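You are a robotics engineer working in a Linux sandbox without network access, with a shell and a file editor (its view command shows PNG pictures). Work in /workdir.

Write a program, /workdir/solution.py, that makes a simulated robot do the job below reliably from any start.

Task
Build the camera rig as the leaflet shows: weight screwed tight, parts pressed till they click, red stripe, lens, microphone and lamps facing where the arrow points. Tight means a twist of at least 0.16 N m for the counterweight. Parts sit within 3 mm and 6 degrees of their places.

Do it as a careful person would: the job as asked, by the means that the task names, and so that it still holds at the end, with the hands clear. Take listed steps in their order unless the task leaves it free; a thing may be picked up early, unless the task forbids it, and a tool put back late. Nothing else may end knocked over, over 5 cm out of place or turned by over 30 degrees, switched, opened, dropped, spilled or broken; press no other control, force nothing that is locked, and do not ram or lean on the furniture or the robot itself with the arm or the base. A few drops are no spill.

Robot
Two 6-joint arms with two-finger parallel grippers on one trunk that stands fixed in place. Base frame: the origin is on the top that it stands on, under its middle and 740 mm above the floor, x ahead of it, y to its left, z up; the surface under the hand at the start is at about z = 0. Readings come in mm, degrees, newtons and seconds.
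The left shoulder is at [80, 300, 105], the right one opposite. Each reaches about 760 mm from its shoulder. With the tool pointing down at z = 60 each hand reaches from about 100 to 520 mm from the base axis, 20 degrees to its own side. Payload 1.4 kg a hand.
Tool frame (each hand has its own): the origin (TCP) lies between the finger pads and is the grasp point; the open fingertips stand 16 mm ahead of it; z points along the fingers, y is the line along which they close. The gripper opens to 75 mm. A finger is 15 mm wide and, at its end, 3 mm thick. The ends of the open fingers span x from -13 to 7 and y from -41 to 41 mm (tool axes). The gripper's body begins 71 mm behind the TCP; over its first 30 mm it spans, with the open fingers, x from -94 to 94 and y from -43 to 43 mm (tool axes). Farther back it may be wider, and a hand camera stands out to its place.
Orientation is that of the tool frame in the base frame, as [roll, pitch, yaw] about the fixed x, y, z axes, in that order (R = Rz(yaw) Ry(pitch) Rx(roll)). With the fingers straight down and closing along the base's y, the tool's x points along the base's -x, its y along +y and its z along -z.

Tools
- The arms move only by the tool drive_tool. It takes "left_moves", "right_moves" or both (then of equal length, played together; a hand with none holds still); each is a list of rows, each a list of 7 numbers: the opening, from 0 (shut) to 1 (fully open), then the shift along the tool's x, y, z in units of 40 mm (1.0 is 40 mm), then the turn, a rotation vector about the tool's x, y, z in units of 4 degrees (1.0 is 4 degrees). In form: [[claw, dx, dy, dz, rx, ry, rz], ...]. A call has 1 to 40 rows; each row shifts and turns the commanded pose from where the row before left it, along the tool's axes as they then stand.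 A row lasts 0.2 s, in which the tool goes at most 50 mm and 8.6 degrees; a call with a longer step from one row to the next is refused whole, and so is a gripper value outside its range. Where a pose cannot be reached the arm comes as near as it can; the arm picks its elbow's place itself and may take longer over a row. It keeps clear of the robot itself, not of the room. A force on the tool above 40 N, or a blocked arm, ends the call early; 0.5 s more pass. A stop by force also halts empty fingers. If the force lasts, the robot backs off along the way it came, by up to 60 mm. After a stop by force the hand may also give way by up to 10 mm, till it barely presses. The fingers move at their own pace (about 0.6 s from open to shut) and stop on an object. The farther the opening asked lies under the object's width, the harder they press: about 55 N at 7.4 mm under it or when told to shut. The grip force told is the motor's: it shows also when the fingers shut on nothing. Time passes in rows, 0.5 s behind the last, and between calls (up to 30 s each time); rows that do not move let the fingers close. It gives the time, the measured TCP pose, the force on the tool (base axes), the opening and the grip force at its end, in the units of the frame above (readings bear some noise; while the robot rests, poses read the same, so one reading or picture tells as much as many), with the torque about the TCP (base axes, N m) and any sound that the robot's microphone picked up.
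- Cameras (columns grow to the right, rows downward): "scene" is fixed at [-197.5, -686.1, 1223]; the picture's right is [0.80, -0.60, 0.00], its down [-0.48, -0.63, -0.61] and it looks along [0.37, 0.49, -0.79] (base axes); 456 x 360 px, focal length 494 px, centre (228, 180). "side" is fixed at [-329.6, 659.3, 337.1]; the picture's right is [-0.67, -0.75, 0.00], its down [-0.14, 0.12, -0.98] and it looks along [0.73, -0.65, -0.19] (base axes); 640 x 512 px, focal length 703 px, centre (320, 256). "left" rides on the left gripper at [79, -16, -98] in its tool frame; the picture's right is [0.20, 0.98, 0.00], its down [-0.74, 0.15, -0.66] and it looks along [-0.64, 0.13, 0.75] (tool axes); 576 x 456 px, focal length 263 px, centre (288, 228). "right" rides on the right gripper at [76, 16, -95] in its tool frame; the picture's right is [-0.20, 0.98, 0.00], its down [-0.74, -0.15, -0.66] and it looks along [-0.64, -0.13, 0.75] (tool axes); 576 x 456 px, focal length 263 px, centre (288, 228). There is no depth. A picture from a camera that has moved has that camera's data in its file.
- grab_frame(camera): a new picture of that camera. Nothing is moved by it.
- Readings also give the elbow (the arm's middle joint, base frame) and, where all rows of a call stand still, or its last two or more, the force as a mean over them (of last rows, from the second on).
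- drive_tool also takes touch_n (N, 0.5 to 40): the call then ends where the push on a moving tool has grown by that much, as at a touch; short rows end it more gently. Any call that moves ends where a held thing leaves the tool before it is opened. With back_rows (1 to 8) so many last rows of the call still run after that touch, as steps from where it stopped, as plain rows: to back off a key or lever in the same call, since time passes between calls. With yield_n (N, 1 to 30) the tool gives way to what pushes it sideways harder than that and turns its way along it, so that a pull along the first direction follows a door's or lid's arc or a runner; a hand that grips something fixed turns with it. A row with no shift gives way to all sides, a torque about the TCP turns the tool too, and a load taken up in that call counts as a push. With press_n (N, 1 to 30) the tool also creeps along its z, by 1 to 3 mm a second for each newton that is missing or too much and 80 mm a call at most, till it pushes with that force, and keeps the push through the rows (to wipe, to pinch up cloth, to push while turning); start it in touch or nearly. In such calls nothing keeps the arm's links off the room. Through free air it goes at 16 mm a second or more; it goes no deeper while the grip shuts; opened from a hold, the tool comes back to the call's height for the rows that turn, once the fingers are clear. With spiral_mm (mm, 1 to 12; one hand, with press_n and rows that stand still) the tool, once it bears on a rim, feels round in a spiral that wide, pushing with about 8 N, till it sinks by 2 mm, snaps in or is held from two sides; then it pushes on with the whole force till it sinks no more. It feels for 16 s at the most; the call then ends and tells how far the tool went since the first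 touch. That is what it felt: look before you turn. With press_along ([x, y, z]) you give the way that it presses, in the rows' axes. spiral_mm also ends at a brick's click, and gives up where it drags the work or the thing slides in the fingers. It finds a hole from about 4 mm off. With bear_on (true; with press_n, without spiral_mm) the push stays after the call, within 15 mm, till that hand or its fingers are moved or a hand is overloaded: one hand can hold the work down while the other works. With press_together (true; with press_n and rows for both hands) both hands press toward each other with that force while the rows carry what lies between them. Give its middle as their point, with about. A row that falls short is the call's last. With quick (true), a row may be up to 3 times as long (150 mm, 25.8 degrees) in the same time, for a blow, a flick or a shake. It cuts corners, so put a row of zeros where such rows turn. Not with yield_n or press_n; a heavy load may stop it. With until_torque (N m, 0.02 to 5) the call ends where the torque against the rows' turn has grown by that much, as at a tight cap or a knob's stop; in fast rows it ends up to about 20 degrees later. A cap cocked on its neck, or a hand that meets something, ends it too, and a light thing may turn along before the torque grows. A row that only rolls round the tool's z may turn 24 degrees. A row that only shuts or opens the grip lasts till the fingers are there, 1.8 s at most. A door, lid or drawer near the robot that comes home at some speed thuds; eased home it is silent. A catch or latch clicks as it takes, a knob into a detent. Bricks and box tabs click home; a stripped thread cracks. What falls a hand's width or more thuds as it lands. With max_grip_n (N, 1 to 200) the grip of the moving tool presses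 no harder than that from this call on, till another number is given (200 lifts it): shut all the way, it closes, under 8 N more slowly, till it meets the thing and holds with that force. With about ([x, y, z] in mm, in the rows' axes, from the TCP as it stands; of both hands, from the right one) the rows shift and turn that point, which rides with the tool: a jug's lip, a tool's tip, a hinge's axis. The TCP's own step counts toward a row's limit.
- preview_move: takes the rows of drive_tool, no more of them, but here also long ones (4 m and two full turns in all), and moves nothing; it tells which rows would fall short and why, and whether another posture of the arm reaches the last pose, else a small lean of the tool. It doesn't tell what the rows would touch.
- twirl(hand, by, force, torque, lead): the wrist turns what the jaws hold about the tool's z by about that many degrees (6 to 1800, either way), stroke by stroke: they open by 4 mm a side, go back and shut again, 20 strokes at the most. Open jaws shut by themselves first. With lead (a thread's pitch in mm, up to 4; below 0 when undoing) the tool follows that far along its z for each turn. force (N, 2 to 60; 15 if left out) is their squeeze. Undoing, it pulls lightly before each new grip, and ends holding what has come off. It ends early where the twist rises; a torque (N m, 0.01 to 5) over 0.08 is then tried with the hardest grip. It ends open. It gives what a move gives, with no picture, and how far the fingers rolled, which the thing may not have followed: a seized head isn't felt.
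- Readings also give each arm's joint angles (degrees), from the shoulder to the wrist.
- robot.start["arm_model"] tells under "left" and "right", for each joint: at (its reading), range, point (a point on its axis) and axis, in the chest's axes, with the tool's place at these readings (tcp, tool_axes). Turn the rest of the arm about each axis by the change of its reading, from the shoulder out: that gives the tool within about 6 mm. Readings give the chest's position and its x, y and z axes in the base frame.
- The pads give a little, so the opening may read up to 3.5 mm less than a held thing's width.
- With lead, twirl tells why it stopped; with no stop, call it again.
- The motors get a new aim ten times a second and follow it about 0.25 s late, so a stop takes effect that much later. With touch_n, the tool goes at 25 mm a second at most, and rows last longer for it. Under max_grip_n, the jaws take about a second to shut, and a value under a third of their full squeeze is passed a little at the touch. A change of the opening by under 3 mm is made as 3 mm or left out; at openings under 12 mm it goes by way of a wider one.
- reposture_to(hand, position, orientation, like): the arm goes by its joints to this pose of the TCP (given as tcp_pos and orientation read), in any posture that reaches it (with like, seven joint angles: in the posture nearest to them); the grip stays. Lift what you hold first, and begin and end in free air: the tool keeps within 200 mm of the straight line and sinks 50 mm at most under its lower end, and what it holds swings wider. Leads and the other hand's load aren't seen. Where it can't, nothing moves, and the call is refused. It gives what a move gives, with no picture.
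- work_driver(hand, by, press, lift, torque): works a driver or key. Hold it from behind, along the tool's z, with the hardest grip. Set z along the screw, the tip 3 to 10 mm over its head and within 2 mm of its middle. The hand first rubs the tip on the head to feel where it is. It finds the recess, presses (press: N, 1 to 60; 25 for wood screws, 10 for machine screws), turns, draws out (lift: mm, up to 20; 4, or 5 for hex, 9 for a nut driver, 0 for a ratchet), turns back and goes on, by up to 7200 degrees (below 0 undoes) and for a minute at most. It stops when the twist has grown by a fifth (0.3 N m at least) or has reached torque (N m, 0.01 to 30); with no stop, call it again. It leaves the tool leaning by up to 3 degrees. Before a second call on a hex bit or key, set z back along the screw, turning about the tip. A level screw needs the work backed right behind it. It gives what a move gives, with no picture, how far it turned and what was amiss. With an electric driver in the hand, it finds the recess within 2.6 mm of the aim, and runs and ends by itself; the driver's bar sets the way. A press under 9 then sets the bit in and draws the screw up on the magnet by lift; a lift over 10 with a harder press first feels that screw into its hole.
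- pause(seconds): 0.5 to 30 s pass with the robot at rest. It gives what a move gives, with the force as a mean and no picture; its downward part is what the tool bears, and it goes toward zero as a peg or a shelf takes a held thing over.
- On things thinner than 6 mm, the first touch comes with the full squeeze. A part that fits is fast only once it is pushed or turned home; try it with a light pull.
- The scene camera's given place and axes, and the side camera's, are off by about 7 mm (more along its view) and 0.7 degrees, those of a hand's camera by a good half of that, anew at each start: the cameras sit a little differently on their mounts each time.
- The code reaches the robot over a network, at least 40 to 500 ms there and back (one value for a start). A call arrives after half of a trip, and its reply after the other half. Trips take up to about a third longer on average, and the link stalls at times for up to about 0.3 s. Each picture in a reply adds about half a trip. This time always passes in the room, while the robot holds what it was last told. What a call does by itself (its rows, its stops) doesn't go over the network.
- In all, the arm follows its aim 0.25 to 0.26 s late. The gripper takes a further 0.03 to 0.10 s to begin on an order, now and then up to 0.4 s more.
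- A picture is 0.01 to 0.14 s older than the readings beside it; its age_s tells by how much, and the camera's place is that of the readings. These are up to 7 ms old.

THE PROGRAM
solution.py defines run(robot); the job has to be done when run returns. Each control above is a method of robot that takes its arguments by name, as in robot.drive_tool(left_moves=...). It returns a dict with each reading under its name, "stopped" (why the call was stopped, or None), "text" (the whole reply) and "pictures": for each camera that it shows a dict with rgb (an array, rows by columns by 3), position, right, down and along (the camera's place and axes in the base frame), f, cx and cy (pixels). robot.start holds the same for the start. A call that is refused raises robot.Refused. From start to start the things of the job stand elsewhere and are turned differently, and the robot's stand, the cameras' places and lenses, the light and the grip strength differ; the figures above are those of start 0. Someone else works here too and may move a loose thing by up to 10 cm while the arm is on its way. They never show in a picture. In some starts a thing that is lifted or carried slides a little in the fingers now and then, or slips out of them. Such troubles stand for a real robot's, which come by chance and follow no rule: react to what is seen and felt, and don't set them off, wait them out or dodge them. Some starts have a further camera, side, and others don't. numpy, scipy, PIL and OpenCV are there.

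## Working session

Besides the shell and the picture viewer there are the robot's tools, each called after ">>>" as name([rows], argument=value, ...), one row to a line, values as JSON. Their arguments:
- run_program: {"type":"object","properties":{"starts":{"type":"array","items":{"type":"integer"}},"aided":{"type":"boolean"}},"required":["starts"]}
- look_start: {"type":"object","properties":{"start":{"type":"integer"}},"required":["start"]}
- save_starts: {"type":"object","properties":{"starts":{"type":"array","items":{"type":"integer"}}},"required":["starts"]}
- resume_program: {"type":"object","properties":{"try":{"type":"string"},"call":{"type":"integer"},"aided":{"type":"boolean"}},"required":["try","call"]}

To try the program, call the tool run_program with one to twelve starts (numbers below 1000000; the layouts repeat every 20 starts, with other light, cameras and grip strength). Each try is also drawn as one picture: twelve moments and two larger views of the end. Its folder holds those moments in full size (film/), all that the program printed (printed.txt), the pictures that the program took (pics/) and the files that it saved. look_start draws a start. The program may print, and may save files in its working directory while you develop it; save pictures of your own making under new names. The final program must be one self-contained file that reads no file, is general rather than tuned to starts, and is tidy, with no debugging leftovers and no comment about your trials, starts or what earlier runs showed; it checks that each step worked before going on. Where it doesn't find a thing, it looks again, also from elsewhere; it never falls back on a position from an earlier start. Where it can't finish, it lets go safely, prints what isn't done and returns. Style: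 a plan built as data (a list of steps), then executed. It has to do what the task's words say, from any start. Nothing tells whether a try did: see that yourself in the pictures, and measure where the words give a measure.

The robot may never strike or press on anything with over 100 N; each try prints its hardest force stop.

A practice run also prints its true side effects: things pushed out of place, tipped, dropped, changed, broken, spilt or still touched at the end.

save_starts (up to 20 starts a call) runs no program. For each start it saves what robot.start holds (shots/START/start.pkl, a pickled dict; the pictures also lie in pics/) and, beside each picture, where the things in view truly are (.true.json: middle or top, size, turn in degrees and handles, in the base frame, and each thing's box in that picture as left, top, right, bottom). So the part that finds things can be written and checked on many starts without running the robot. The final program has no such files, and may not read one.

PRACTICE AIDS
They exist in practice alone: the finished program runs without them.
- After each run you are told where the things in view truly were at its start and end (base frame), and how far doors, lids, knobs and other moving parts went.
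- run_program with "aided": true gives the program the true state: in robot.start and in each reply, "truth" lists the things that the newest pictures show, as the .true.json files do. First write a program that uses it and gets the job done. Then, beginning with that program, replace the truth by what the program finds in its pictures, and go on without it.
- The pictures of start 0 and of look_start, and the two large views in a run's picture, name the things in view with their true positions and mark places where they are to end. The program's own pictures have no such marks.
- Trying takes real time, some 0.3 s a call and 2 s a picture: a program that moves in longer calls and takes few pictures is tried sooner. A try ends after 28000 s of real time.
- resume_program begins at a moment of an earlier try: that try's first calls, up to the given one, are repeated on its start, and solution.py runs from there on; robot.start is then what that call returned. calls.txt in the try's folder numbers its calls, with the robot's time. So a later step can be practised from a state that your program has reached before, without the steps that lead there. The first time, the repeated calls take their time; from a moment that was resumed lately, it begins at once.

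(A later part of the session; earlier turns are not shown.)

```bash
cd /workdir; cat src/f_world.py; cat src/h_planning.py
```

```text
# ---------------------------------------------------------------- where everything is


class Body:
    """One thing. Its pose T is given in its parent's frame: the base, a hand or another body."""

    def __init__(self, name, part):
        self.name, self.part = name, part
        self.T = self.parent = self.slots = None

    @property
    def shape(self):
        return self.part.shape

    @property
    def found(self):
        return self.T is not None and (self.parent.found if isinstance(self.parent, Body) else True)

    @property
    def held(self):
        return isinstance(self.parent, Arm)

    def correct(self, step):
        if self.T is not None:
            self.T = nudged(self.T, step)

    def place(self):
        return self.T if self.parent is None else self.parent.place() @ self.T

    def middle(self):
        return apply(self.place(), self.shape.middle)

    def jacobian(self, size):
        J = np.zeros((6, size)) if self.parent is None else adjoint(inv(self.T)) @ self.parent.jacobian(size)
        J[:, self.slots] += np.eye(6)
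        return J


class World:
    """A joint estimate (a Kalman filter) of the arms' errors and the bodies' poses."""

    def __init__(self, robot):
        self.robot, self.heard, self.setbacks = robot, '', []
        self.members, self.bodies, self.doubted, self.cov = [], [], {}, np.zeros((0, 0))
        self.arms = [self.add(Arm(name, robot.start), Arm.SPREAD) for name in ('left', 'right')]
        for arm in self.arms:
            J = arm.jacobian(len(self.cov))[:3]
            self.cov = self.posterior(J.T @ J / 3.0 ** 2)

    def add(self, member, deviations):
        size = len(self.cov)
        member.slots = np.arange(size, size + len(deviations))
        self.cov = np.pad(self.cov, (0, len(deviations)))
        self.cov[member.slots, member.slots] = np.square(deviations)
        self.members.append(member)
        return member

    def new_body(self, name, part):
        self.bodies.append(self.add(Body(name, part), np.zeros(6)))
        return self.bodies[-1]

    def chance(self):
        """Random numbers that are the same each time, so that plans hold, until a setback calls for other ones."""
        return np.random.default_rng(len(self.setbacks))

    def known(self):
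        return [body for body in self.bodies if body.found]

    def doubt(self, body):
        """Marks a body as one to be searched for, with where it was last thought to be."""
        self.doubted[body] = body.place() if body.found else None

    def clicked(self):
        return 'snap' in self.heard or 'click' in self.heard

    def other(self, arm):
        return self.arms[1 - self.arms.index(arm)]

    def held_by(self, arm):
        return next((body for body in self.known() if body.parent is arm), None)

    def solids(self, body):
        """The solids of a body and of all that is on it, in its frame."""
        riders = [other for other in self.bodies if other.parent is body]
        return body.shape.solids + [solid.moved(rider.T) for rider in riders for solid in self.solids(rider)]

    def put(self, body, T, deviations, parent=None):
        """Sets a body's pose afresh; the deviations are along and about its parent's axes."""
        body.T, body.parent = T, parent
        self.cov[body.slots], self.cov[:, body.slots] = 0, 0
        self.loosen(body, deviations)

    def rename(self, body, like):
        """Describes a symmetric body by a like pose."""
        A = adjoint(inv(like))
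        body.T = body.T @ like
        self.cov[body.slots] = A @ self.cov[body.slots]
        self.cov[:, body.slots] = self.cov[:, body.slots] @ A.T

    def loosen(self, body, deviations):
        """Allows for a body having moved; in a hand it turns about the pads."""
        frame = pose() if body.held else pose(body.T[:3, 3])
        self.cov[np.ix_(body.slots, body.slots)] += freedom(body.T, frame, deviations)

    def unsettle(self, arm, deviations):
        """Allows for an arm being bent by more than the model tells."""
        rest = arm.slots[Arm.REST]
        self.cov[rest, rest] += np.square(deviations)

    def posterior(self, information):
        cov = np.linalg.solve(np.eye(len(self.cov)) + self.cov @ information, self.cov)
        return (cov + cov.T) / 2

    def read(self, reply):
        self.heard += str(reply.get('heard', ''))
        for arm in self.arms:
            self.stand(arm, tool_reading(reply, arm.name))
            arm.opening = reply[f'{arm.name}_opening']

    def stand(self, arm, reading):
        """Takes the arm to stand at this reading. Its leftover error fades as it moves."""
        distance, angle = gap(arm.reading, reading)
        keep, rest = np.exp(-distance / 250 - angle / 40 - 0.003), arm.slots[Arm.REST]
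        arm.reading = reading
        arm.errors[Arm.REST] *= keep
        self.cov[rest] *= keep
        self.cov[:, rest] *= keep
        self.cov[rest, rest] += (1 - keep ** 2) * Arm.REST_SPREAD ** 2

    def snap(self, arm):
        """A new view from a hand's camera."""
        reply = self.robot.grab_frame(camera=arm.name)
        self.heard += str(reply.get('heard', ''))
        view = View(reply['pictures'][arm.name])
        view.arm, view.reading, view.opening = arm, arm.reading, arm.opening
        view.robot = np.concatenate([arm.link_balls(arm.joints())[:-3]] + [a.balls() for a in self.arms if a is not arm])
        self.mount_camera(view)
        return view

    def mount_camera(self, view):
        """Places a view's camera as now estimated, and blinds it where the robot shows."""
        arm = view.arm
        view.T = arm.place(view.reading) @ arm.mount
        doubt = np.sqrt(self.cov.diagonal()[arm.slots[Arm.MOUNT]][:3].max())
        view.hide([apply(inv(arm.mount), piece) for piece in finger_outlines(view.opening)],
                  carried(inv(view.T), view.robot), int(3 + 3 * doubt))

    def links(self, arm, bodies):
        """Each body's pose in the arm's camera, and its step for a step of each unknown."""
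        size, back = len(self.cov), inv(arm.place() @ arm.mount)
        camera = adjoint(inv(arm.mount)) @ arm.jacobian(size)
        camera[:, arm.slots[Arm.MOUNT]] += np.eye(6)
        seen = [back @ body.place() for body in bodies]
        return seen, [body.jacobian(size) - adjoint(inv(T)) @ camera for body, T in zip(bodies, seen)]

    def shift(self, step):
        for member in self.members:
            member.correct(step[member.slots])

    def hints(self, view, bodies):
        """Searches by colour for bodies whose outline is too uncertain to be matched at once.

        Returns a step of the unknowns that fits what it found, and the information to start from."""
        size, known = len(self.cov), self.known()
        information, pull = np.zeros((size, size)), np.zeros(size)
        seen, links = self.links(view.arm, known)
        scene = [(body.shape, T) for body, T in zip(known, seen)]
        for body in bodies:
            k, cov = known.index(body), self.posterior(information)
            outline, doubt = Outline(view, scene, k), links[k] @ cov @ links[k].T
            if outline.weight.sum() > 10 and outline.doubt(view, seen[k], doubt) > 3:
                others = [(b.part, T) for b, T in zip(known, seen) if b is not body and b.name != 'board']
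                expected = nudged(seen[k], links[k] @ cov @ pull)
                found = Silhouettes([view], [np.eye(4)], others).around(body.part, expected, doubt)
                weight = np.diag(spread(2.5, np.degrees(2.5 / body.shape.radius)) ** -2)
                information += links[k].T @ weight @ links[k]
                pull += links[k].T @ weight @ difference(seen[k], found)
        return self.posterior(information) @ pull, information

    def fit(self, view, doubtful=(), ignored=()):
        """Updates the estimate by the edges in a view, unless they disagree with it.

        Returns for each body how much of its outline should show, and what share of that does."""
        arm, bodies, size = view.arm, self.known(), len(self.cov)
        self.stand(arm, view.reading)
        moved, information = self.hints(view, doubtful)
        self.shift(moved)
        shown, fitting = {}, {body: body not in ignored for body in bodies}
        for stage, least_blur in enumerate((1.6, 1.2, 0.9, 0.7, 0.7)):
            seen, links = self.links(arm, bodies)
            scene = [(body.shape, T) for body, T in zip(bodies, seen)]
            cov, outlines, blurs = self.posterior(information), {}, {}
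            for k, body in enumerate(bodies):
                outline = Outline(view, scene, k) if body.part.exact and body not in ignored else None
                if outline and outline.weight.sum() > 2:
                    doubt = outline.doubt(view, seen[k], links[k] @ cov @ links[k].T)
                    blurs[k] = np.clip(1.5 * doubt, least_blur, 6 / (1 + stage))
                    outline.match(view, int(1.5 + 2.6 * blurs[k]))
                    outlines[k] = outline
            for _ in range(3):
                information, pull = np.zeros((size, size)), np.zeros(size)
                for k, outline in outlines.items():
                    if fitting[bodies[k]]:
                        H, g = outline.evidence(view, seen[k], blurs[k], bodies[k].shape.radius)
                        information += links[k].T @ H @ links[k]
                        pull += links[k].T @ g
                step = self.posterior(information) @ (pull + information @ moved) - moved
                self.shift(step)
                moved += step
                seen = [nudged(T, link @ step) for T, link in zip(seen, links)]
            shown = {bodies[k]: outline.support(view, seen[k]) for k, outline in outlines.items()}
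            if stage >= 2:
                fitting.update({body: share > 0.5 for body, (_, share) in shown.items()})
            if stage >= 3 and max(blurs.values(), default=0) < 0.8:
                break
        if sum(length * (share - 0.6) for length, share in shown.values()) > 0:
            self.cov = self.posterior(information)
        else:
            self.shift(-moved)
        view.T = arm.place() @ arm.mount
        return shown


# ---------------------------------------------------------------- planning moves

HOME = np.array([0, -15, 81, 84, 0, 0], float)
BACK_OFF = 55.0
LIFT = 25.0
ENOUGH_ROOM = 25.0


class Setback(Exception):
    """Something went otherwise than planned, and the step is to be taken up afresh."""


class Miss(Setback):
    """A setback that has left everything where it is known to be."""


class Room:
    """What one arm has to keep clear of, as rounded boxes, above the table."""

    def __init__(self, world, arm, without=(), alone=False):
        """alone is for plans that are carried out when the other arm is out of the way."""
        self.world, self.arm, self.boxes = world, arm, []
        for body in world.known():
            if body not in without and body.parent is not arm:
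                place = body.place()
                for T, low, high, rounding in body.part.boxes:
                    self.add(place @ T, low, high, rounding)
        self.add(pose(), (-15, -15, 0), (15, 15, 85), 40)
        self.add(pose(100 * EZ, rot(EY, -22)), (-5, -5, 0), (5, 5, 700), 25)
        for other in world.arms:
            self.add(other.base, (-20, -25, -100), (30, 25, 10), 30)
            if other is not arm and not alone:
                self.add_arm(other, other.joints())

    def add_arm(self, arm, q):
        self.add(arm.tool_at(q), (-80, -45, -190), (90, 45, 0), 25)
        for ball in arm.link_balls(q):
            self.add(pose(), ball[:3], ball[:3], ball[3] + 10)

    def add(self, T, low, high, rounding):
        middle, half = apply(T, np.add(low, high) / 2), np.subtract(high, low) / 2
        reach = np.abs(T[:3, :3]) @ half + rounding + ENOUGH_ROOM
        self.boxes.append([np.float32(v) for v in (middle, T[:3, :3], half, rounding, reach)])

    def clearance(self, balls, table=True):
        """The least distance from each set of balls to anything, up to ENOUGH_ROOM."""
        low, high = (balls[..., :3] - balls[..., 3:]).min(1), (balls[..., :3] + balls[..., 3:]).max(1)
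        least = np.minimum(low[:, 2] if table else np.full(len(balls), np.inf), ENOUGH_ROOM)
        for middle, R, half, rounding, reach in self.boxes:
            near = np.flatnonzero(((low < middle + reach) & (high > middle - reach)).all(1) & (least > -5))
            if len(near):
                out = np.abs((balls[near, :, :3] - middle).reshape(-1, 3) @ R) - half
                deepest = np.minimum(np.maximum(np.maximum(out[:, 0], out[:, 1]), out[:, 2]), 0)
                np.maximum(out, 0, out=out)
                distance = (np.sqrt(np.einsum('ij,ij->i', out, out)) + deepest).reshape(len(near), -1)
                least[near] = np.minimum(least[near], (distance - balls[near, :, 3]).min(1) - rounding)
        return least

    def arm_clearance(self, q, balls):
        """The clearance of the links and of these balls on the tool, at each of the joint angles q."""
        return np.minimum(self.clearance(self.arm.link_balls(q)), self.clearance(carried(self.arm.tool_at(q), balls)))

    def route(self, goal, balls, searches=((300, 0), (500, 7))):
        """Joint angles to go through, so that the arm and the balls on its tool stay clear.

        If no plain way will do, each of the searches has so many tries and lets the arm come this much closer."""
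        arm, start = self.arm, self.arm.joints()
        ends = self.arm_clearance(np.array([start, goal]), balls)

        def raised(q, share):
            return q + share * (HOME - q) * [0, 1, 1, 1, 1, 0]

        def above(q, height):
            higher = arm.solve(shifted(arm.tool_at(q), height * EZ))
            return higher if arm.margin(higher) > 2 else raised(q, height / 200)

        def exits(q):
            behind = arm.solve(arm.tool_at(q) @ np.array([pose(-mm * EZ) for mm in (30, 60, 100)]))
            return [above(q, 30), above(q, 80), *behind[arm.margin(behind) > 2]]

        def free(a, b, closer=0):
            q = joint_steps(arm, a, b, 14, 5)
            tips = arm.tool_at(np.r_[[start, goal], q])[:, :3, 3]
            away = np.linalg.norm(tips[2:, None] - tips[:2], axis=2)
            needed = np.minimum((np.minimum(0.8 * ends, ends - 1) + 0.15 * away).min(1), ENOUGH_ROOM - 5)
            return (self.arm_clearance(q, balls) >= needed - np.minimum(closer, np.abs(needed) / 2 + 1)).all()

        options = [[]] + [[raised((start + goal) / 2, share)] for share in (0.3, 0.6)]
        options += [[above(start, height), above(goal, height)] for height in (50, 100)]
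        options += [[raised(start, share), raised(goal, share)] for share in (0.3, 0.6, 1)]
        options += [[above(start, 70), raised(start, share), raised(goal, share), above(goal, 70)] for share in (0.7, 1)]
        for vias in options:
            if all(arm.margin(q) > 0 for q in vias) and all(map(free, [start, *vias], [*vias, goal])):
                return [start, *vias, goal]
        for tries, closer in searches:
            trees = [[[q]] + [[q, out] for out in exits(q) if free(q, out, closer)] for q in (start, goal)]
            corners = explore(trees, lambda a, b: free(a, b, closer), tries, self.world.chance())
            if corners:
                return corners
        raise Setback(f'there is no clear way for the {arm.name} arm')

    def ways_out(self, tools, balls, rises):
        """How an open hand best leaves the tool poses: two poses on its way, and the least room along it.

        It backs off along its fingers or, where rises allows it, goes straight up."""
        arm, poses, rooms = self.arm, [], []
        for way, allowed in ((-tools[:, :3, 2], True), (np.broadcast_to(EZ, (len(tools), 3)), rises)):
            stages = np.array([tools, tools])
            stages[..., :3, 3] += np.array([20, BACK_OFF])[:, None, None] * way
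            stages = arm.eased(stages)
            q = arm.solve(stages)
            lean = np.degrees(np.arccos(np.minimum((stages[0, :, :3, 1] * tools[:, :3, 1]).sum(1), 1)))
            room = np.where((arm.margin(q).min(0) > 0) & (lean < 12) & allowed, ENOUGH_ROOM, -np.inf)
            if rooms:
                room[rooms[0] > 12] = -np.inf
            for stage, allowance in zip(q, (2, 6)):
                live = np.flatnonzero(room > 0)
                room[live] = np.minimum(room[live], self.arm_clearance(stage[live], balls) - allowance - lean[live] / 4)
            poses.append(stages)
            rooms.append(room)
        return np.where((rooms[0] >= rooms[1])[:, None, None], *poses), np.maximum(*rooms)

    def grasp_costs(self, part, places, depth, wanted=True, skew=0):
        """For each place of a part and each grasp: the cost of taking it there, and in which of its like poses.

        depth is how far it has to go straight up. skew is a turn of the tool that the part is left to follow."""
        arm = self.arm
        tools = places[:, None, None] @ part.symmetries[:, None] @ (part.grasps @ pose(R=rot(EX, skew)))
        costs = np.full(tools.shape[:3], np.inf)
        possible = np.broadcast_to(wanted, costs.shape) & (tools[..., 2, 2] < 0.3)
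        for grip in dict.fromkeys(part.grips):
            index = np.nonzero(possible & [grip is other for other in part.grips])
            q = arm.solve(np.array([tools[index], pose((depth + 1) * EZ) @ tools[index]]))
            margin, balls = arm.margin(q).min(0), arm.hand_balls(grip.opening(0))
            room = np.where(margin > 0, ENOUGH_ROOM, 0)
            room[room > 1] = self.arm_clearance(q[0, room > 1], balls)
            if (room > 1).any():
                index, margin, q, room = tuple(i[room > 1] for i in index), margin[room > 1], q[0, room > 1], room[room > 1]
                rises = part.rises[index[2]] & (places[index[0], 2, 2] > 0.97)
                lifted = arm.solve(arm.eased(pose((depth + LIFT) * EZ) @ tools[index]))
                room = np.min([room, self.ways_out(tools[index], balls, rises)[1],
                               np.where(arm.margin(lifted) > 0, self.arm_clearance(lifted, balls) - 2, 0)], 0)
                strain = 6 / (margin + 3) + 6 / (np.abs(room) + 2) + 8 / (q[:, 2] + 1) + abs(skew) / 6
                costs[index] = np.where(room > 1, strain, np.inf)
        return costs.min(1), costs.argmin(1)


def explore(trees, free, tries, chance):
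    """Grows two trees of ways through joint angles, from a start and from a goal. Returns a way between them, or None."""
    ends = np.array([tree[0][0] for tree in trees])
    low = np.maximum(np.minimum(ends.min(0) - (25, 0, 0, 0, 20, 30), (90, -35, 45, 45, 0, 90)), JOINT_RANGES[:, 0] + 4)
    high = np.minimum(np.maximum(ends.max(0) + (25, 0, 0, 0, 20, 30), (-90, 5, 100, 95, 0, -90)), JOINT_RANGES[:, 1] - 4)

    def distance(a, b):
        return norm((a - b) * (1, 1, 1, 0.6, 0.5, 0.3))

    for k in range(tries):
        own, other, aim = trees[k % 2], trees[1 - k % 2], chance.uniform(low, high)
        way = min(own, key=lambda way: distance(way[-1], aim))
        q = way[-1] + (aim - way[-1]) * min(1, chance.uniform(5, 45) / distance(way[-1], aim))
        if free(way[-1], q):
            own.append(way + [q])
            back = min(other, key=lambda way: distance(way[-1], q))
            if free(q, back[-1]):
                rest, corners = (own[-1] + back[::-1])[::-1 if k % 2 else 1], []
                while len(rest) > 1:
                    corners.append(rest[0])
                    rest = rest[next((j for j in range(len(rest) - 1, 1, -1) if free(rest[0], rest[j])), 1):]
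                return corners + rest
    return None


def joint_steps(arm, start, goal, mm, degrees):
    """Joint angles from start (left out) to goal, in steps of the tool no longer than given."""
    shares = np.linspace(0, 1, 25)
    tools = arm.tool_at(start + shares[:, None] * (goal - start))
    steps = np.array([gap(a, b) for a, b in zip(tools, tools[1:])]) / (mm, degrees)
    effort = np.r_[0, np.cumsum(steps.max(1) + 1e-6)]
    marks = np.linspace(0, effort[-1], int(np.ceil(effort[-1])) + 1)[1:]
    return start + np.interp(marks, effort, shares)[:, None] * (goal - start)
```

```bash
cd /workdir; cat src/g_search.py; cat src/i_motion.py
```

```text
# ---------------------------------------------------------------- finding things


class Silhouettes:
    """Scores poses of a part by how well the colours in some views agree with it."""

    def __init__(self, views, cameras, known):
        """cameras are the views' poses. known lists (part, pose) of things that hide or explain pixels."""
        self.views, self.cameras, self.depths, self.unexplained = views, cameras, [], []
        for view, camera in zip(views, cameras):
            h, w = view.blind.shape
            scene = [(part.shape, inv(camera) @ T) for part, T in known]
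            depth, stuff = cast(view.rays(np.mgrid[2.5:w:6, 2.5:h:6].T.reshape(-1, 2)), scene)
            depth += np.where(stuff == STUFF['print'], -15, 8)
            depth = cv2.resize(np.float32(depth).reshape(-(-h // 6), -1), (w, h), interpolation=cv2.INTER_NEAREST)
            depth[view.blind] = depth[[0, -1]] = depth[:, [0, -1]] = -np.inf
            masks = np.zeros((FAMILY.max() + 1, h, w), np.uint8)
            for shape, T in (entry for entry, (part, _) in zip(scene, known) if part.exact):
                points = apply(T, shape.rims)
                ahead = points[:, 2] > 15
                pixels = np.clip(view.project(points), -4000, 4000).round().astype(np.int32)
                for k in np.unique(shape.owner[ahead]):
                    cv2.fillConvexPoly(masks[FAMILY[shape.stuff[k]]], cv2.convexHull(pixels[ahead & (shape.owner == k)]), 1)
            self.depths.append(depth)
            self.unexplained.append(np.array([cv2.dilate(mask, np.ones((3, 3), np.uint8)) == 0 for mask in masks]))

    def lookup(self, k, points, stuff, perfect=False):
        """The likeness of points, given in the frame of view k's camera, to their stuff."""
        view = self.views[k]
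        h, w = view.blind.shape
        scale = np.float32(view.f) / np.maximum(points[..., 2], np.float32(0.01))
        x = np.clip(points[..., 0] * scale + np.float32(view.centre[0] + 0.5), 0, w - 1).astype(np.int32)
        y = np.clip(points[..., 1] * scale + np.float32(view.centre[1] + 0.5), 0, h - 1).astype(np.int32)
        pixel = y * w + x
        value = np.int8(25) if perfect else view.likeness.take(stuff * h * w + pixel)
        telling = (value < 0) | self.unexplained[k].take(FAMILY[stuff] * h * w + pixel)
        return value * (telling & (points[..., 2] < self.depths[k].take(pixel)))

    def score(self, part, poses, perfect=False):
        """The area that agrees, less what disagrees or spills into the halo; if perfect, all the area in view."""
        skin, total = part.skin, np.zeros(len(poses))
        for k, camera in enumerate(self.cameras):
            T = (inv(camera) @ poses).astype(np.float32)
            middle = T[:, :3, :3] @ part.shape.middle + T[:, :3, 3]
            radius, view = part.shape.radius, self.views[k]
            near = np.flatnonzero((np.abs(middle[:, :2]) - radius < (middle[:, 2:] + radius) * view.centre / view.f).all(1))
            T, middle = T[near], middle[near]
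            facing = (-(middle[:, None] @ T[:, :3, :3])[:, 0] @ DIRECTIONS.T).argmax(1)
            turn, shift = T[:, :3, :3].transpose(0, 2, 1), T[:, None, :3, 3]
            areas = skin.areas[facing]
            gain = (self.lookup(k, skin.points.astype(np.float32) @ turn + shift, skin.stuff, perfect) * areas).sum(1)
            if not perfect:
                gain -= areas.sum(1) * np.maximum(self.lookup(k, skin.halos[facing] @ turn + shift, skin.main), 0).mean(1)
            closeness = (400 / np.maximum(np.linalg.norm(middle, axis=1), 80)) ** 1.5
            total[near] += closeness * gain / 25
        return total

    def around(self, part, T, cov):
        """The best pose near T, drawn with the covariance of a step from it."""
        chance = np.random.default_rng(0)
        values, vectors = np.linalg.eigh(cov)
        root = vectors * np.sqrt(np.maximum(values, 0))
        mean, width = np.zeros(6), 1.5 * np.eye(6)
        for _ in range(9):
            draws = mean + chance.normal(size=(400, 6)) @ width
            steps = draws @ root.T
            scores = self.score(part, T @ stepped(steps))
            scores -= 0.004 * np.abs(scores).max() * (draws ** 2).sum(1)
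            best = draws[np.argsort(-scores)[:40]]
            mean, width = best.mean(0), np.linalg.cholesky(1.3 * np.cov(best.T) + 1e-4 * np.eye(6)).T
        return nudged(T, root @ mean)

    def spots(self, stuff, heights, size, unlikely):
        """Places above the table at which the views agree with a stuff, the best first."""
        grid = np.mgrid[110:690:6, -720:720:6].astype(np.float32).transpose(1, 2, 0)
        votes = np.full(grid.shape[:2], -np.inf)
        for height in heights:
            points = np.concatenate([grid, np.full_like(grid[..., :1], height)], -1)
            layer = sum(np.maximum(self.lookup(k, apply(inv(camera), points), stuff), -9.0)
                        for k, camera in enumerate(self.cameras))
            votes = np.maximum(votes, layer)
        far = np.hypot(grid[..., 0] - 60, 1.3 * np.maximum(np.abs(grid[..., 1]) - 300, 0)) > 640
        votes[far | unlikely(points)] = -10
        votes = ndimage.gaussian_filter(np.maximum(votes, -10), 1.3)
        while votes.max() > 3:
            spot = grid[np.unravel_index(votes.argmax(), votes.shape)]
            votes[np.linalg.norm(grid - spot, axis=2) < size] = 0
            yield spot


def stepped(steps):
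    """The poses that these steps lead to."""
    T = np.tile(np.eye(4), (len(steps), 1, 1))
    T[:, :3, :3], T[:, :3, 3] = Rotation.from_rotvec(steps[:, 3:]).as_matrix(), steps[:, :3]
    return T


SIDES_DOWN = [np.eye(3), rot(EX, 90), rot(EX, -90), rot(EY, 90), rot(EY, -90), rot(EX, 180)]
UPRIGHT = np.diag(spread((8, 8, 0.01), (0.01, 0.01, 5)) ** 2)


class Finder:
    """Looks for one body in views whose cameras are placed, given the other bodies."""

    def __init__(self, world, views, body):
        self.views, self.body, self.part = views, body, body.part
        self.loose, self.chance = len(self.part.grasps) > 0, world.chance()
        self.others = [other for other in world.known() if other is not body]
        self.floors = [other for other in self.others if other.name in ('board', 'foot') and self.part.exact]
        self.floors *= body.name not in ('board', 'foot')
        known = [(b.part, b.place()) for b in self.others if b.name != 'board' or not self.part.exact]
        self.silhouettes = Silhouettes(views, [view.T for view in views], known)

    def rested(self, poses):
        """The poses, raised or lowered until the part lies on the table, the board or the foot."""
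        points = carried(poses, self.part.balls)[..., :3]
        floor = np.full(points.shape[:2], BOARD_TOP if self.body.name == 'foot' else 0.0)
        for other in self.floors:
            _, _, high, rounding = other.part.boxes[0]
            over = (np.abs(apply(inv(other.place()), points)[..., :2]) < high[:2]).all(2)
            floor[over] = np.maximum(floor[over], other.place()[2, 3] + high[2] + rounding)
        poses = poses.copy()
        poses[:, 2, 3] += (floor - points[..., 2]).max(1)
        return poses

    def seeds(self, place, sides, copies, lean=0):
        """Poses of the part on these of its sides and at many headings, with its middle about a place."""
        sides = np.repeat(sides, 18 * copies, 0)
        steps = self.chance.normal(size=(len(sides), 6)) * spread(2 + 0.1 * self.part.shape.radius, 0)
        steps[:, :2] += place[:2]
        steps[:, 5] = np.arange(len(sides)) * np.radians(20 / copies)
        poses = stepped(steps)
        leans = stepped(self.chance.normal(size=steps.shape) * spread(0, (lean, lean, 0)))
        poses[:, :3, :3] = leans[:, :3, :3] @ poses[:, :3, :3] @ sides
        return self.rested(poses @ pose(-self.part.shape.middle))

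    def evolve(self, poses, scales, parents, brood, tilting):
        """Betters the poses by random steps of these scales, from ever fewer parents. Returns them with their scores."""
        shape, chance, scores = self.part.shape, self.chance, self.rate(poses)
        for scale, keep in zip(scales, np.geomspace(*parents, len(scales)).round()):
            chosen = self.distinct(poses, scores, keep)
            poses, scores = poses[chosen], scores[chosen]
            children = np.repeat(poses, brood // keep, 0)
            steps = scale * chance.normal(size=(len(children), 6)) * chance.uniform(0.3, 1.2, (len(children), 1))
            steps *= spread(5 + 0.12 * (shape.high - shape.low), (18, 18, min(18, 1000 / shape.radius)))
            steps[:, 3:5] *= chance.random((len(children), 1)) < 0.4 * tilting
            steps[:, 3:] *= chance.random((len(children), 1)) < 0.7
            children = children @ pose(shape.middle)
            children[:, :3, 3] += (children[:, :3, :3] @ steps[:, :3, None])[:, :, 0]
            children[:, :3, :3] = stepped(steps)[:, :3, :3] @ children[:, :3, :3]
            children = self.rested(children @ pose(-shape.middle))
            poses, scores = np.r_[poses, children], np.r_[scores, self.rate(children)]
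        return poses, scores

    def sites(self):
        """Places at which the colours speak for the part, the best first, each with its rough score."""
        shape, found, sides = self.part.shape, [], SIDES_DOWN[:6 if self.loose else 1]
        size = np.clip(0.5 * shape.radius, 22, 60)
        heights = np.linspace(6, BOARD_TOP + 0.8 * shape.high[2], 4)
        for spot in itertools.islice(self.silhouettes.spots(self.part.skin.main, heights, size, self.unlikely), 32):
            poses, scores = self.evolve(self.seeds(spot, sides, 1), (1, 0.8, 0.6, 0.4), (5, 2), 40, self.loose)
            found.append((scores.max(), poses[scores.argmax()]))
        places = []
        for score, T in sorted(found, key=lambda site: -site[0]):
            middle = apply(T, shape.middle)
            if score > 0 and all(norm((middle - place)[:2]) > size for place in places):
                places.append(middle)
                yield score, T

    def upright(self, T, count):
        """The distinct upright poses about the place of T that explain the colours best."""
        seeds = self.seeds(apply(T, self.part.shape.middle), SIDES_DOWN[:1], 20)
        poses, scores = self.evolve(seeds, np.geomspace(1, 0.12, 9), (12, 2 * count), 120, False)
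        return poses[self.distinct(poses, scores, count, 2)]

    def toppled(self, T, count):
        """The same for poses in which the part may lie or lean."""
        place = apply(T, self.part.shape.middle)
        seeds = np.r_[[T], self.seeds(place, SIDES_DOWN[1:], 5), self.seeds(place, SIDES_DOWN, 7, 22)]
        poses, scores = self.evolve(seeds, np.geomspace(1, 0.12, 12), (30, 2 * count), 300, True)
        return poses[self.distinct(poses, scores, count, 2)]

    def rate(self, poses):
        """The colour score: a little less for poses that lean or lie, much less inside a tub or the leaflet."""
        scores = self.silhouettes.score(self.part, poses)
        lean = np.arccos(np.minimum(np.abs(poses[:, 2, :3]).max(1), 1))
        doubt = 0.12 * np.minimum(lean, 0.3) + 0.02 * (poses[:, 2, 2] < 0.7) + 0.15 * (poses[:, 2, 2] < -0.5)
        return scores - np.abs(scores) * (doubt + 0.8 * self.unlikely(poses[:, :3] @ np.r_[self.part.shape.middle, 1]))

    def unlikely(self, points):
        """Whether points lie in a tub, the leaflet or the robot's shoulders."""
        inside = np.hypot(points[..., 0] - 80, np.abs(points[..., 1]) - 300) < 95
        for other in (other for other in self.others if not other.part.exact):
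            xy = apply(inv(other.place()), points)[..., :2]
            inside |= ((xy > other.shape.low[:2]) & (xy < other.shape.high[:2])).all(-1)
        return inside

    def distinct(self, poses, scores, count, apartness=1):
        """Indices of the best poses, leaving out those close to a better one."""
        shape, chosen, free = self.part.shape, [], scores.copy()
        probes = np.c_[shape.middle + 0.5 * shape.radius * np.r_[np.eye(3), -np.eye(3)], np.ones(6)].T
        marks = (poses @ probes)[:, :3]
        while len(chosen) < count and np.isfinite(free.max()):
            chosen.append(free.argmax())
            near = np.flatnonzero(np.linalg.norm(marks.mean(2) - marks[chosen[-1]].mean(1), axis=1) < shape.radius)
            like = (poses[chosen[-1]] @ self.part.symmetries @ probes)[:, None, :3]
            apart = np.linalg.norm(marks[near] - like, axis=2).max(2).min(0)
            free[near[apart < apartness * min(0.25 * shape.radius, 20)]] = -np.inf
        return chosen

    def polish(self, T, cov):
        """Fits the pose to the edges in the views. Returns it with its outline's length and the share found."""
        shape, start = self.part.shape, T
        sizes = [view.sees(view.project(apply(inv(view.T) @ T, self.part.skin.points))).mean()
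                 / norm(view.T[:3, 3] - apply(T, shape.middle)) for view in self.views]
        views = [self.views[k] for k in np.argsort(sizes)[::-1][:6] if sizes[k] > 0]
        scenes = [[(b.shape, inv(view.T) @ b.place()) for b in self.others] for view in views]
        prior, outlines = np.linalg.inv(cov), []
        for blur in (3, 1.8, 1.1, 0.8):
            outlines = [(view, Outline(view, [(shape, inv(view.T) @ T), *scene], 0, most=200))
                        for view, scene in zip(views, scenes)]
            outlines = [(view, outline) for view, outline in outlines if outline.weight.sum() > 1]
            for view, outline in outlines:
                outline.match(view, int(1.5 + 2.6 * blur))
            for _ in range(4):
                terms = [outline.evidence(view, inv(view.T) @ T, blur, shape.radius) for view, outline in outlines]
                T = nudged(T, np.linalg.solve(prior + sum(H for H, _ in terms),
                                              prior @ difference(T, start) + sum(g for _, g in terms)))
        shown = np.array([outline.support(view, inv(view.T) @ T) for view, outline in outlines] + [(1e-3, 0)])
        return T, shown[:, 0].sum(), np.average(shown[:, 1], weights=shown[:, 0])

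    def agreement(self, T):
        """From -1 to 1: how well the colours agree with a pose."""
        score, most = [self.silhouettes.score(self.part, T[None], perfect)[0] for perfect in (False, True)]
        return score / (most + 0.1 * self.part.skin.areas.sum(1).mean())

    def denies(self, T):
        """Whether the views would show the body at this pose, and do not."""
        score, most = [self.silhouettes.score(self.part, T[None], perfect)[0] for perfect in (False, True)]
        return most > 0.2 * self.part.skin.areas.sum(1).mean() and score < 0.1 * most

    def pinched(self, T):
        """Whether the held body would lie between the fingertips at this pose."""
        pads = apply(inv(T) @ self.body.parent.place(), np.outer((-15, -5, 5, 14), EZ))
        return self.part.shape.clearance(pads).min() < 3

    def near(self, T, cov):
        """The fit that suits the views best, of T and of the poses that it may have moved to. A leap needs clear edges."""
        guesses = [T] + [self.silhouettes.around(self.part, T, scale ** 2 * cov) for scale in (0.4, 1)]
        options = [(-np.inf, (T, 0, 0))]
        for guess, bonus in zip(guesses, (0.06, 0, 0)):
            found, length, share = fit = self.polish(guess, 0.1 * cov)
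            if (self.part.stray(T, found) < 8 or (share > 0.65 and length > 12)) and (not self.body.held or self.pinched(found)):
                options.append(((length * share + 5) / (length + 15) + 0.3 * self.agreement(found) + bonus, fit))
        return max(options, key=lambda option: option[0])[1]

    def fit_on_floor(self, T, cov):
        """Polishes a pose, but does not let it sink into what it lies on."""
        fit = self.polish(T, cov)
        if fit[2] > 0.45 and self.part.stray(T, fit[0]) > 6:
            fit = self.polish(fit[0], cov)
        T = self.rested(fit[0][None])[0]
        if T[2, 3] > fit[0][2, 3] + 2:
            return self.polish(T, freedom(T, pose(apply(T, self.part.shape.middle)), spread((4, 4, 0.01), (0.3, 0.3, 4))))
        return fit

    def merit(self, T, length, share):
        least_share, least_agreement = (0.5, 0.15) if self.part.exact else (0.2, 0.3)
        fitting = length > 12 and share > least_share and self.agreement(T) > least_agreement
        return self.rate(T[None])[0] * share ** 2 if fitting else 0

    def best(self, candidates):
        """The merit and the fit of the best of the candidates, and of that one turned round or moved a little."""
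        cov = np.diag(spread(8, 8) ** 2) if self.loose else UPRIGHT
        fits = [self.fit_on_floor(T, cov) for T in candidates]
        T = max(fits, key=lambda fit: self.merit(*fit) + fit[2])[0]
        if self.part.exact:
            axes = [EZ] * (len(self.part.symmetries) == 1) + [EX, EY] * int(T[2, 2] < 0.7)
            others = [turned(pose(), rot(axis, 180), self.part.shape.middle) for axis in axes]
        else:
            others = [pose(step * axis) for axis in (EX, EY) for step in (-16, 16)]
        fits += [self.fit_on_floor(T @ other, cov) for other in others]
        return max(((self.merit(*fit), fit) for fit in fits), key=lambda option: option[0])

    def search(self, guesses):
        """The best pose of the guesses and at the sites, and whether it stands flat; or None."""
        merit, fit = self.best(guesses) if len(guesses) else (0, None)
        sites = list(itertools.islice(self.sites(), 8))
        for rough, T in sites + sites[:3] * 2 * self.loose:
            if merit < 1.3 * rough and not (merit > 0 and not self.part.exact) and not (merit > 0.6 * rough and fit[2] > 0.88):
                candidates = [*self.upright(T, 2), *(self.toppled(T, 4) if self.loose else ())]
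                merit, fit = max((merit, fit), self.best(candidates), key=lambda option: option[0])
        if merit <= 0:
            return None
        T = fit[0]
        if self.loose and angle_between(T[:3, 2], EZ) < 12:
            level = turned(T, turn_between(T[:3, 2], EZ), apply(T, self.part.shape.middle))
            flat = self.polish(self.rested(level[None])[0], UPRIGHT)
            if flat[2] > fit[2] - 0.1 and self.merit(*flat) > 0.6 * merit:
                return flat[0], True
        return T, not self.loose


# ---------------------------------------------------------------- moving the hands

PARKED = np.array([50, -15, 81, 84, 0, 0], float)
MIRROR = np.array([-1, 1, 1, 1, -1, -1])


def mirrored(arm, q):
    """Joint angles written for the left arm, for either arm."""
    return np.array(q, float) * (1 if arm.side > 0 else MIRROR)


class Hands:
    """Moves the tools to true poses, always from where they were last read."""

    def __init__(self, robot, world):
        self.robot, self.world = robot, world

    def rows(self, arm, steps, **options):
        """Plays steps of the tool (mm and radians, in its own axes), in as many calls as it takes."""
        rows = [[float(v) for v in (arm.claw / FULL_OPENING, *(step[:3] / 40), *(np.degrees(step[3:]) / 4))]
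                for step in steps]
        for k in range(0, len(rows), 40):
            reply = self.robot.drive_tool(**{f'{arm.name}_moves': rows[k:k + 40]}, **options)
            self.world.read(reply)
            self.notice_slips()
            if reply['stopped'] or 'out of reach' in reply['text']:
                break
        return reply

    def notice_slips(self):
        for body in self.world.known():
            if body.held and body.parent.claw == 0 and body.parent.opening < min(0.4 * body.parent.grip.width, 3):
                self.world.doubt(body)
                body.T = body.parent = None
                raise Setback(f'the {body.name} slipped out of the fingers')

    def steer(self, arm, readings, **options):
        aims = [arm.reading]
        for aim in readings:
            start, count = aims[-1], int(1 + max(np.divide(gap(aims[-1], aim), (45, 8.2))))
            aims += [between(start, aim, (k + 1) / count) for k in range(count)]
        return self.rows(arm, list(map(difference, aims, aims[1:])), **options)

    def drive(self, arm, poses, **options):
        return self.steer(arm, arm.readings_for(np.array(poses)), **options)

    def line(self, arm, goal, mm=12.0, **options):
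        start = arm.place()
        distance, angle = gap(start, goal)
        count = int(min(40, 1 + max(distance / mm, angle / 4)))
        return self.drive(arm, [between(start, goal, (k + 1) / count) for k in range(count)], **options)

    def shift(self, arm, by, mm=4.0):
        return self.line(arm, shifted(arm.place(), by), mm)

    def settle(self, arm, goal, mm=0.8, tries=5, point=(0, 0, 0)):
        """Creeps up on a pose until a point on the tool reads right; in height it may be three times as far off."""
        for attempt in range(tries):
            off = apply(goal, point) - apply(arm.place(), point)
            if norm(off * (1, 1, 0.33)) < mm and gap(arm.place(), goal)[1] < 1 + mm / 2:
                return
            self.line(arm, between(arm.place(), goal, 0.6 if attempt and norm(off) < 3 else 1), 4)

    def grip(self, arm, opening, **options):
        arm.claw = opening
        return self.rows(arm, [np.zeros(6)], **options)

    def push(self, arm, point, newtons, mm, enough=lambda: False):
        """Takes a point on the tool straight down, by mm at most, until it bears with a force or enough(); eases off.

        The force is told from how far the soft joints trail their aim. What they give aside is made up for."""
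        start = arm.place()
        down = difference(*arm.readings_for(np.array([start, shifted(start, -EZ)])))
        give = difference(arm.reading, arm.lead(-EZ, point))

        def sinking(T):
            return (point - apply(T @ inv(start), point))[2]

        softness, sent, drift = sinking(nudged(start, give)), np.zeros(6), np.zeros(6)
        aimed = sunk = load = 0.0
        while load < newtons and sunk < mm and not enough():
            aimed += 3
            aim = aimed * down + max(load - 2, 0) * (give - softness * down) + drift
            if self.rows(arm, [(aim - sent) / 2] * 2)['stopped']:
                return
            sent, sunk = aim, sinking(arm.place())
            load = (aimed - sunk) / softness
            drift += 0.6 * difference(arm.place(), shifted(start, -sunk * EZ))
            drift /= max(1, norm(drift / spread(5, 3)))
        if load > 3:
            self.rows(arm, [((sunk - 0.15 * load) * down - sent) / 4] * 4)

    def feel_round(self, arm):
        """Lets the held thing feel for its hole from the rim."""
        along = [float(v) for v in arm.place()[:3, :3].T @ -EZ]
        if not self.rows(arm, np.zeros((6, 6)), press_n=8, press_along=along, spiral_mm=7)['stopped']:
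            self.shift(arm, 3 * EZ)

    def burden(self, arm, swing=0.0):
        """Balls that fill the hand and what it holds, which may swing this far, in the tool's frame."""
        held, balls = self.world.held_by(arm), arm.hand_balls(max(arm.opening, arm.claw))
        return np.r_[balls, carried(held.T, held.part.balls) + (0, 0, 0, swing)] if held else balls

    def follow(self, arm, corners):
        """Goes through joint angles, slowing at each corner."""
        path = []
        for a, b in zip(corners, corners[1:]):
            steps = joint_steps(arm, a, b, 28, 7)
            path += [(2 * a + steps[0]) / 3, *steps[:-1], (2 * b + np.r_[[a], steps][-2]) / 3, b]
        if self.steer(arm, arm.readings_at(np.array(path), 2))['stopped']:
            self.grip(arm, arm.claw)
            raise Setback(f'the {arm.name} arm was stopped on its way')

    def travel(self, arm, goal):
        """Takes the arm to joint angles by a clear way."""
        for _ in range(3):
            self.follow(arm, Room(self.world, arm).route(goal, self.burden(arm)))
            distance, angle = gap(arm.place(), arm.tool_at(goal))
            if distance < 15 and angle < 4:
                return
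        raise Setback(f'the {arm.name} arm did not get where it was sent')

    def rise(self, arm):
        """Takes a low hand straight up, if there is room for that."""
        tool = arm.place()
        if tool[2, 3] < 150:
            q = arm.solve(arm.eased(np.array([shifted(tool, z * EZ) for z in np.linspace(0, 160 - tool[2, 3], 8)])))
            room = Room(self.world, arm).arm_clearance(q, self.burden(arm))
            if arm.margin(q[1:]).min() > 0 and room.min() > min(room[0] - 1, 5):
                self.steer(arm, arm.readings_at(q[1:], 1))

    def park(self, arm):
        if np.abs(arm.joints() - mirrored(arm, PARKED)).max() > 10:
            self.travel(arm, mirrored(arm, PARKED))

    def make_way(self, arm):
        self.park(self.world.other(arm))
```

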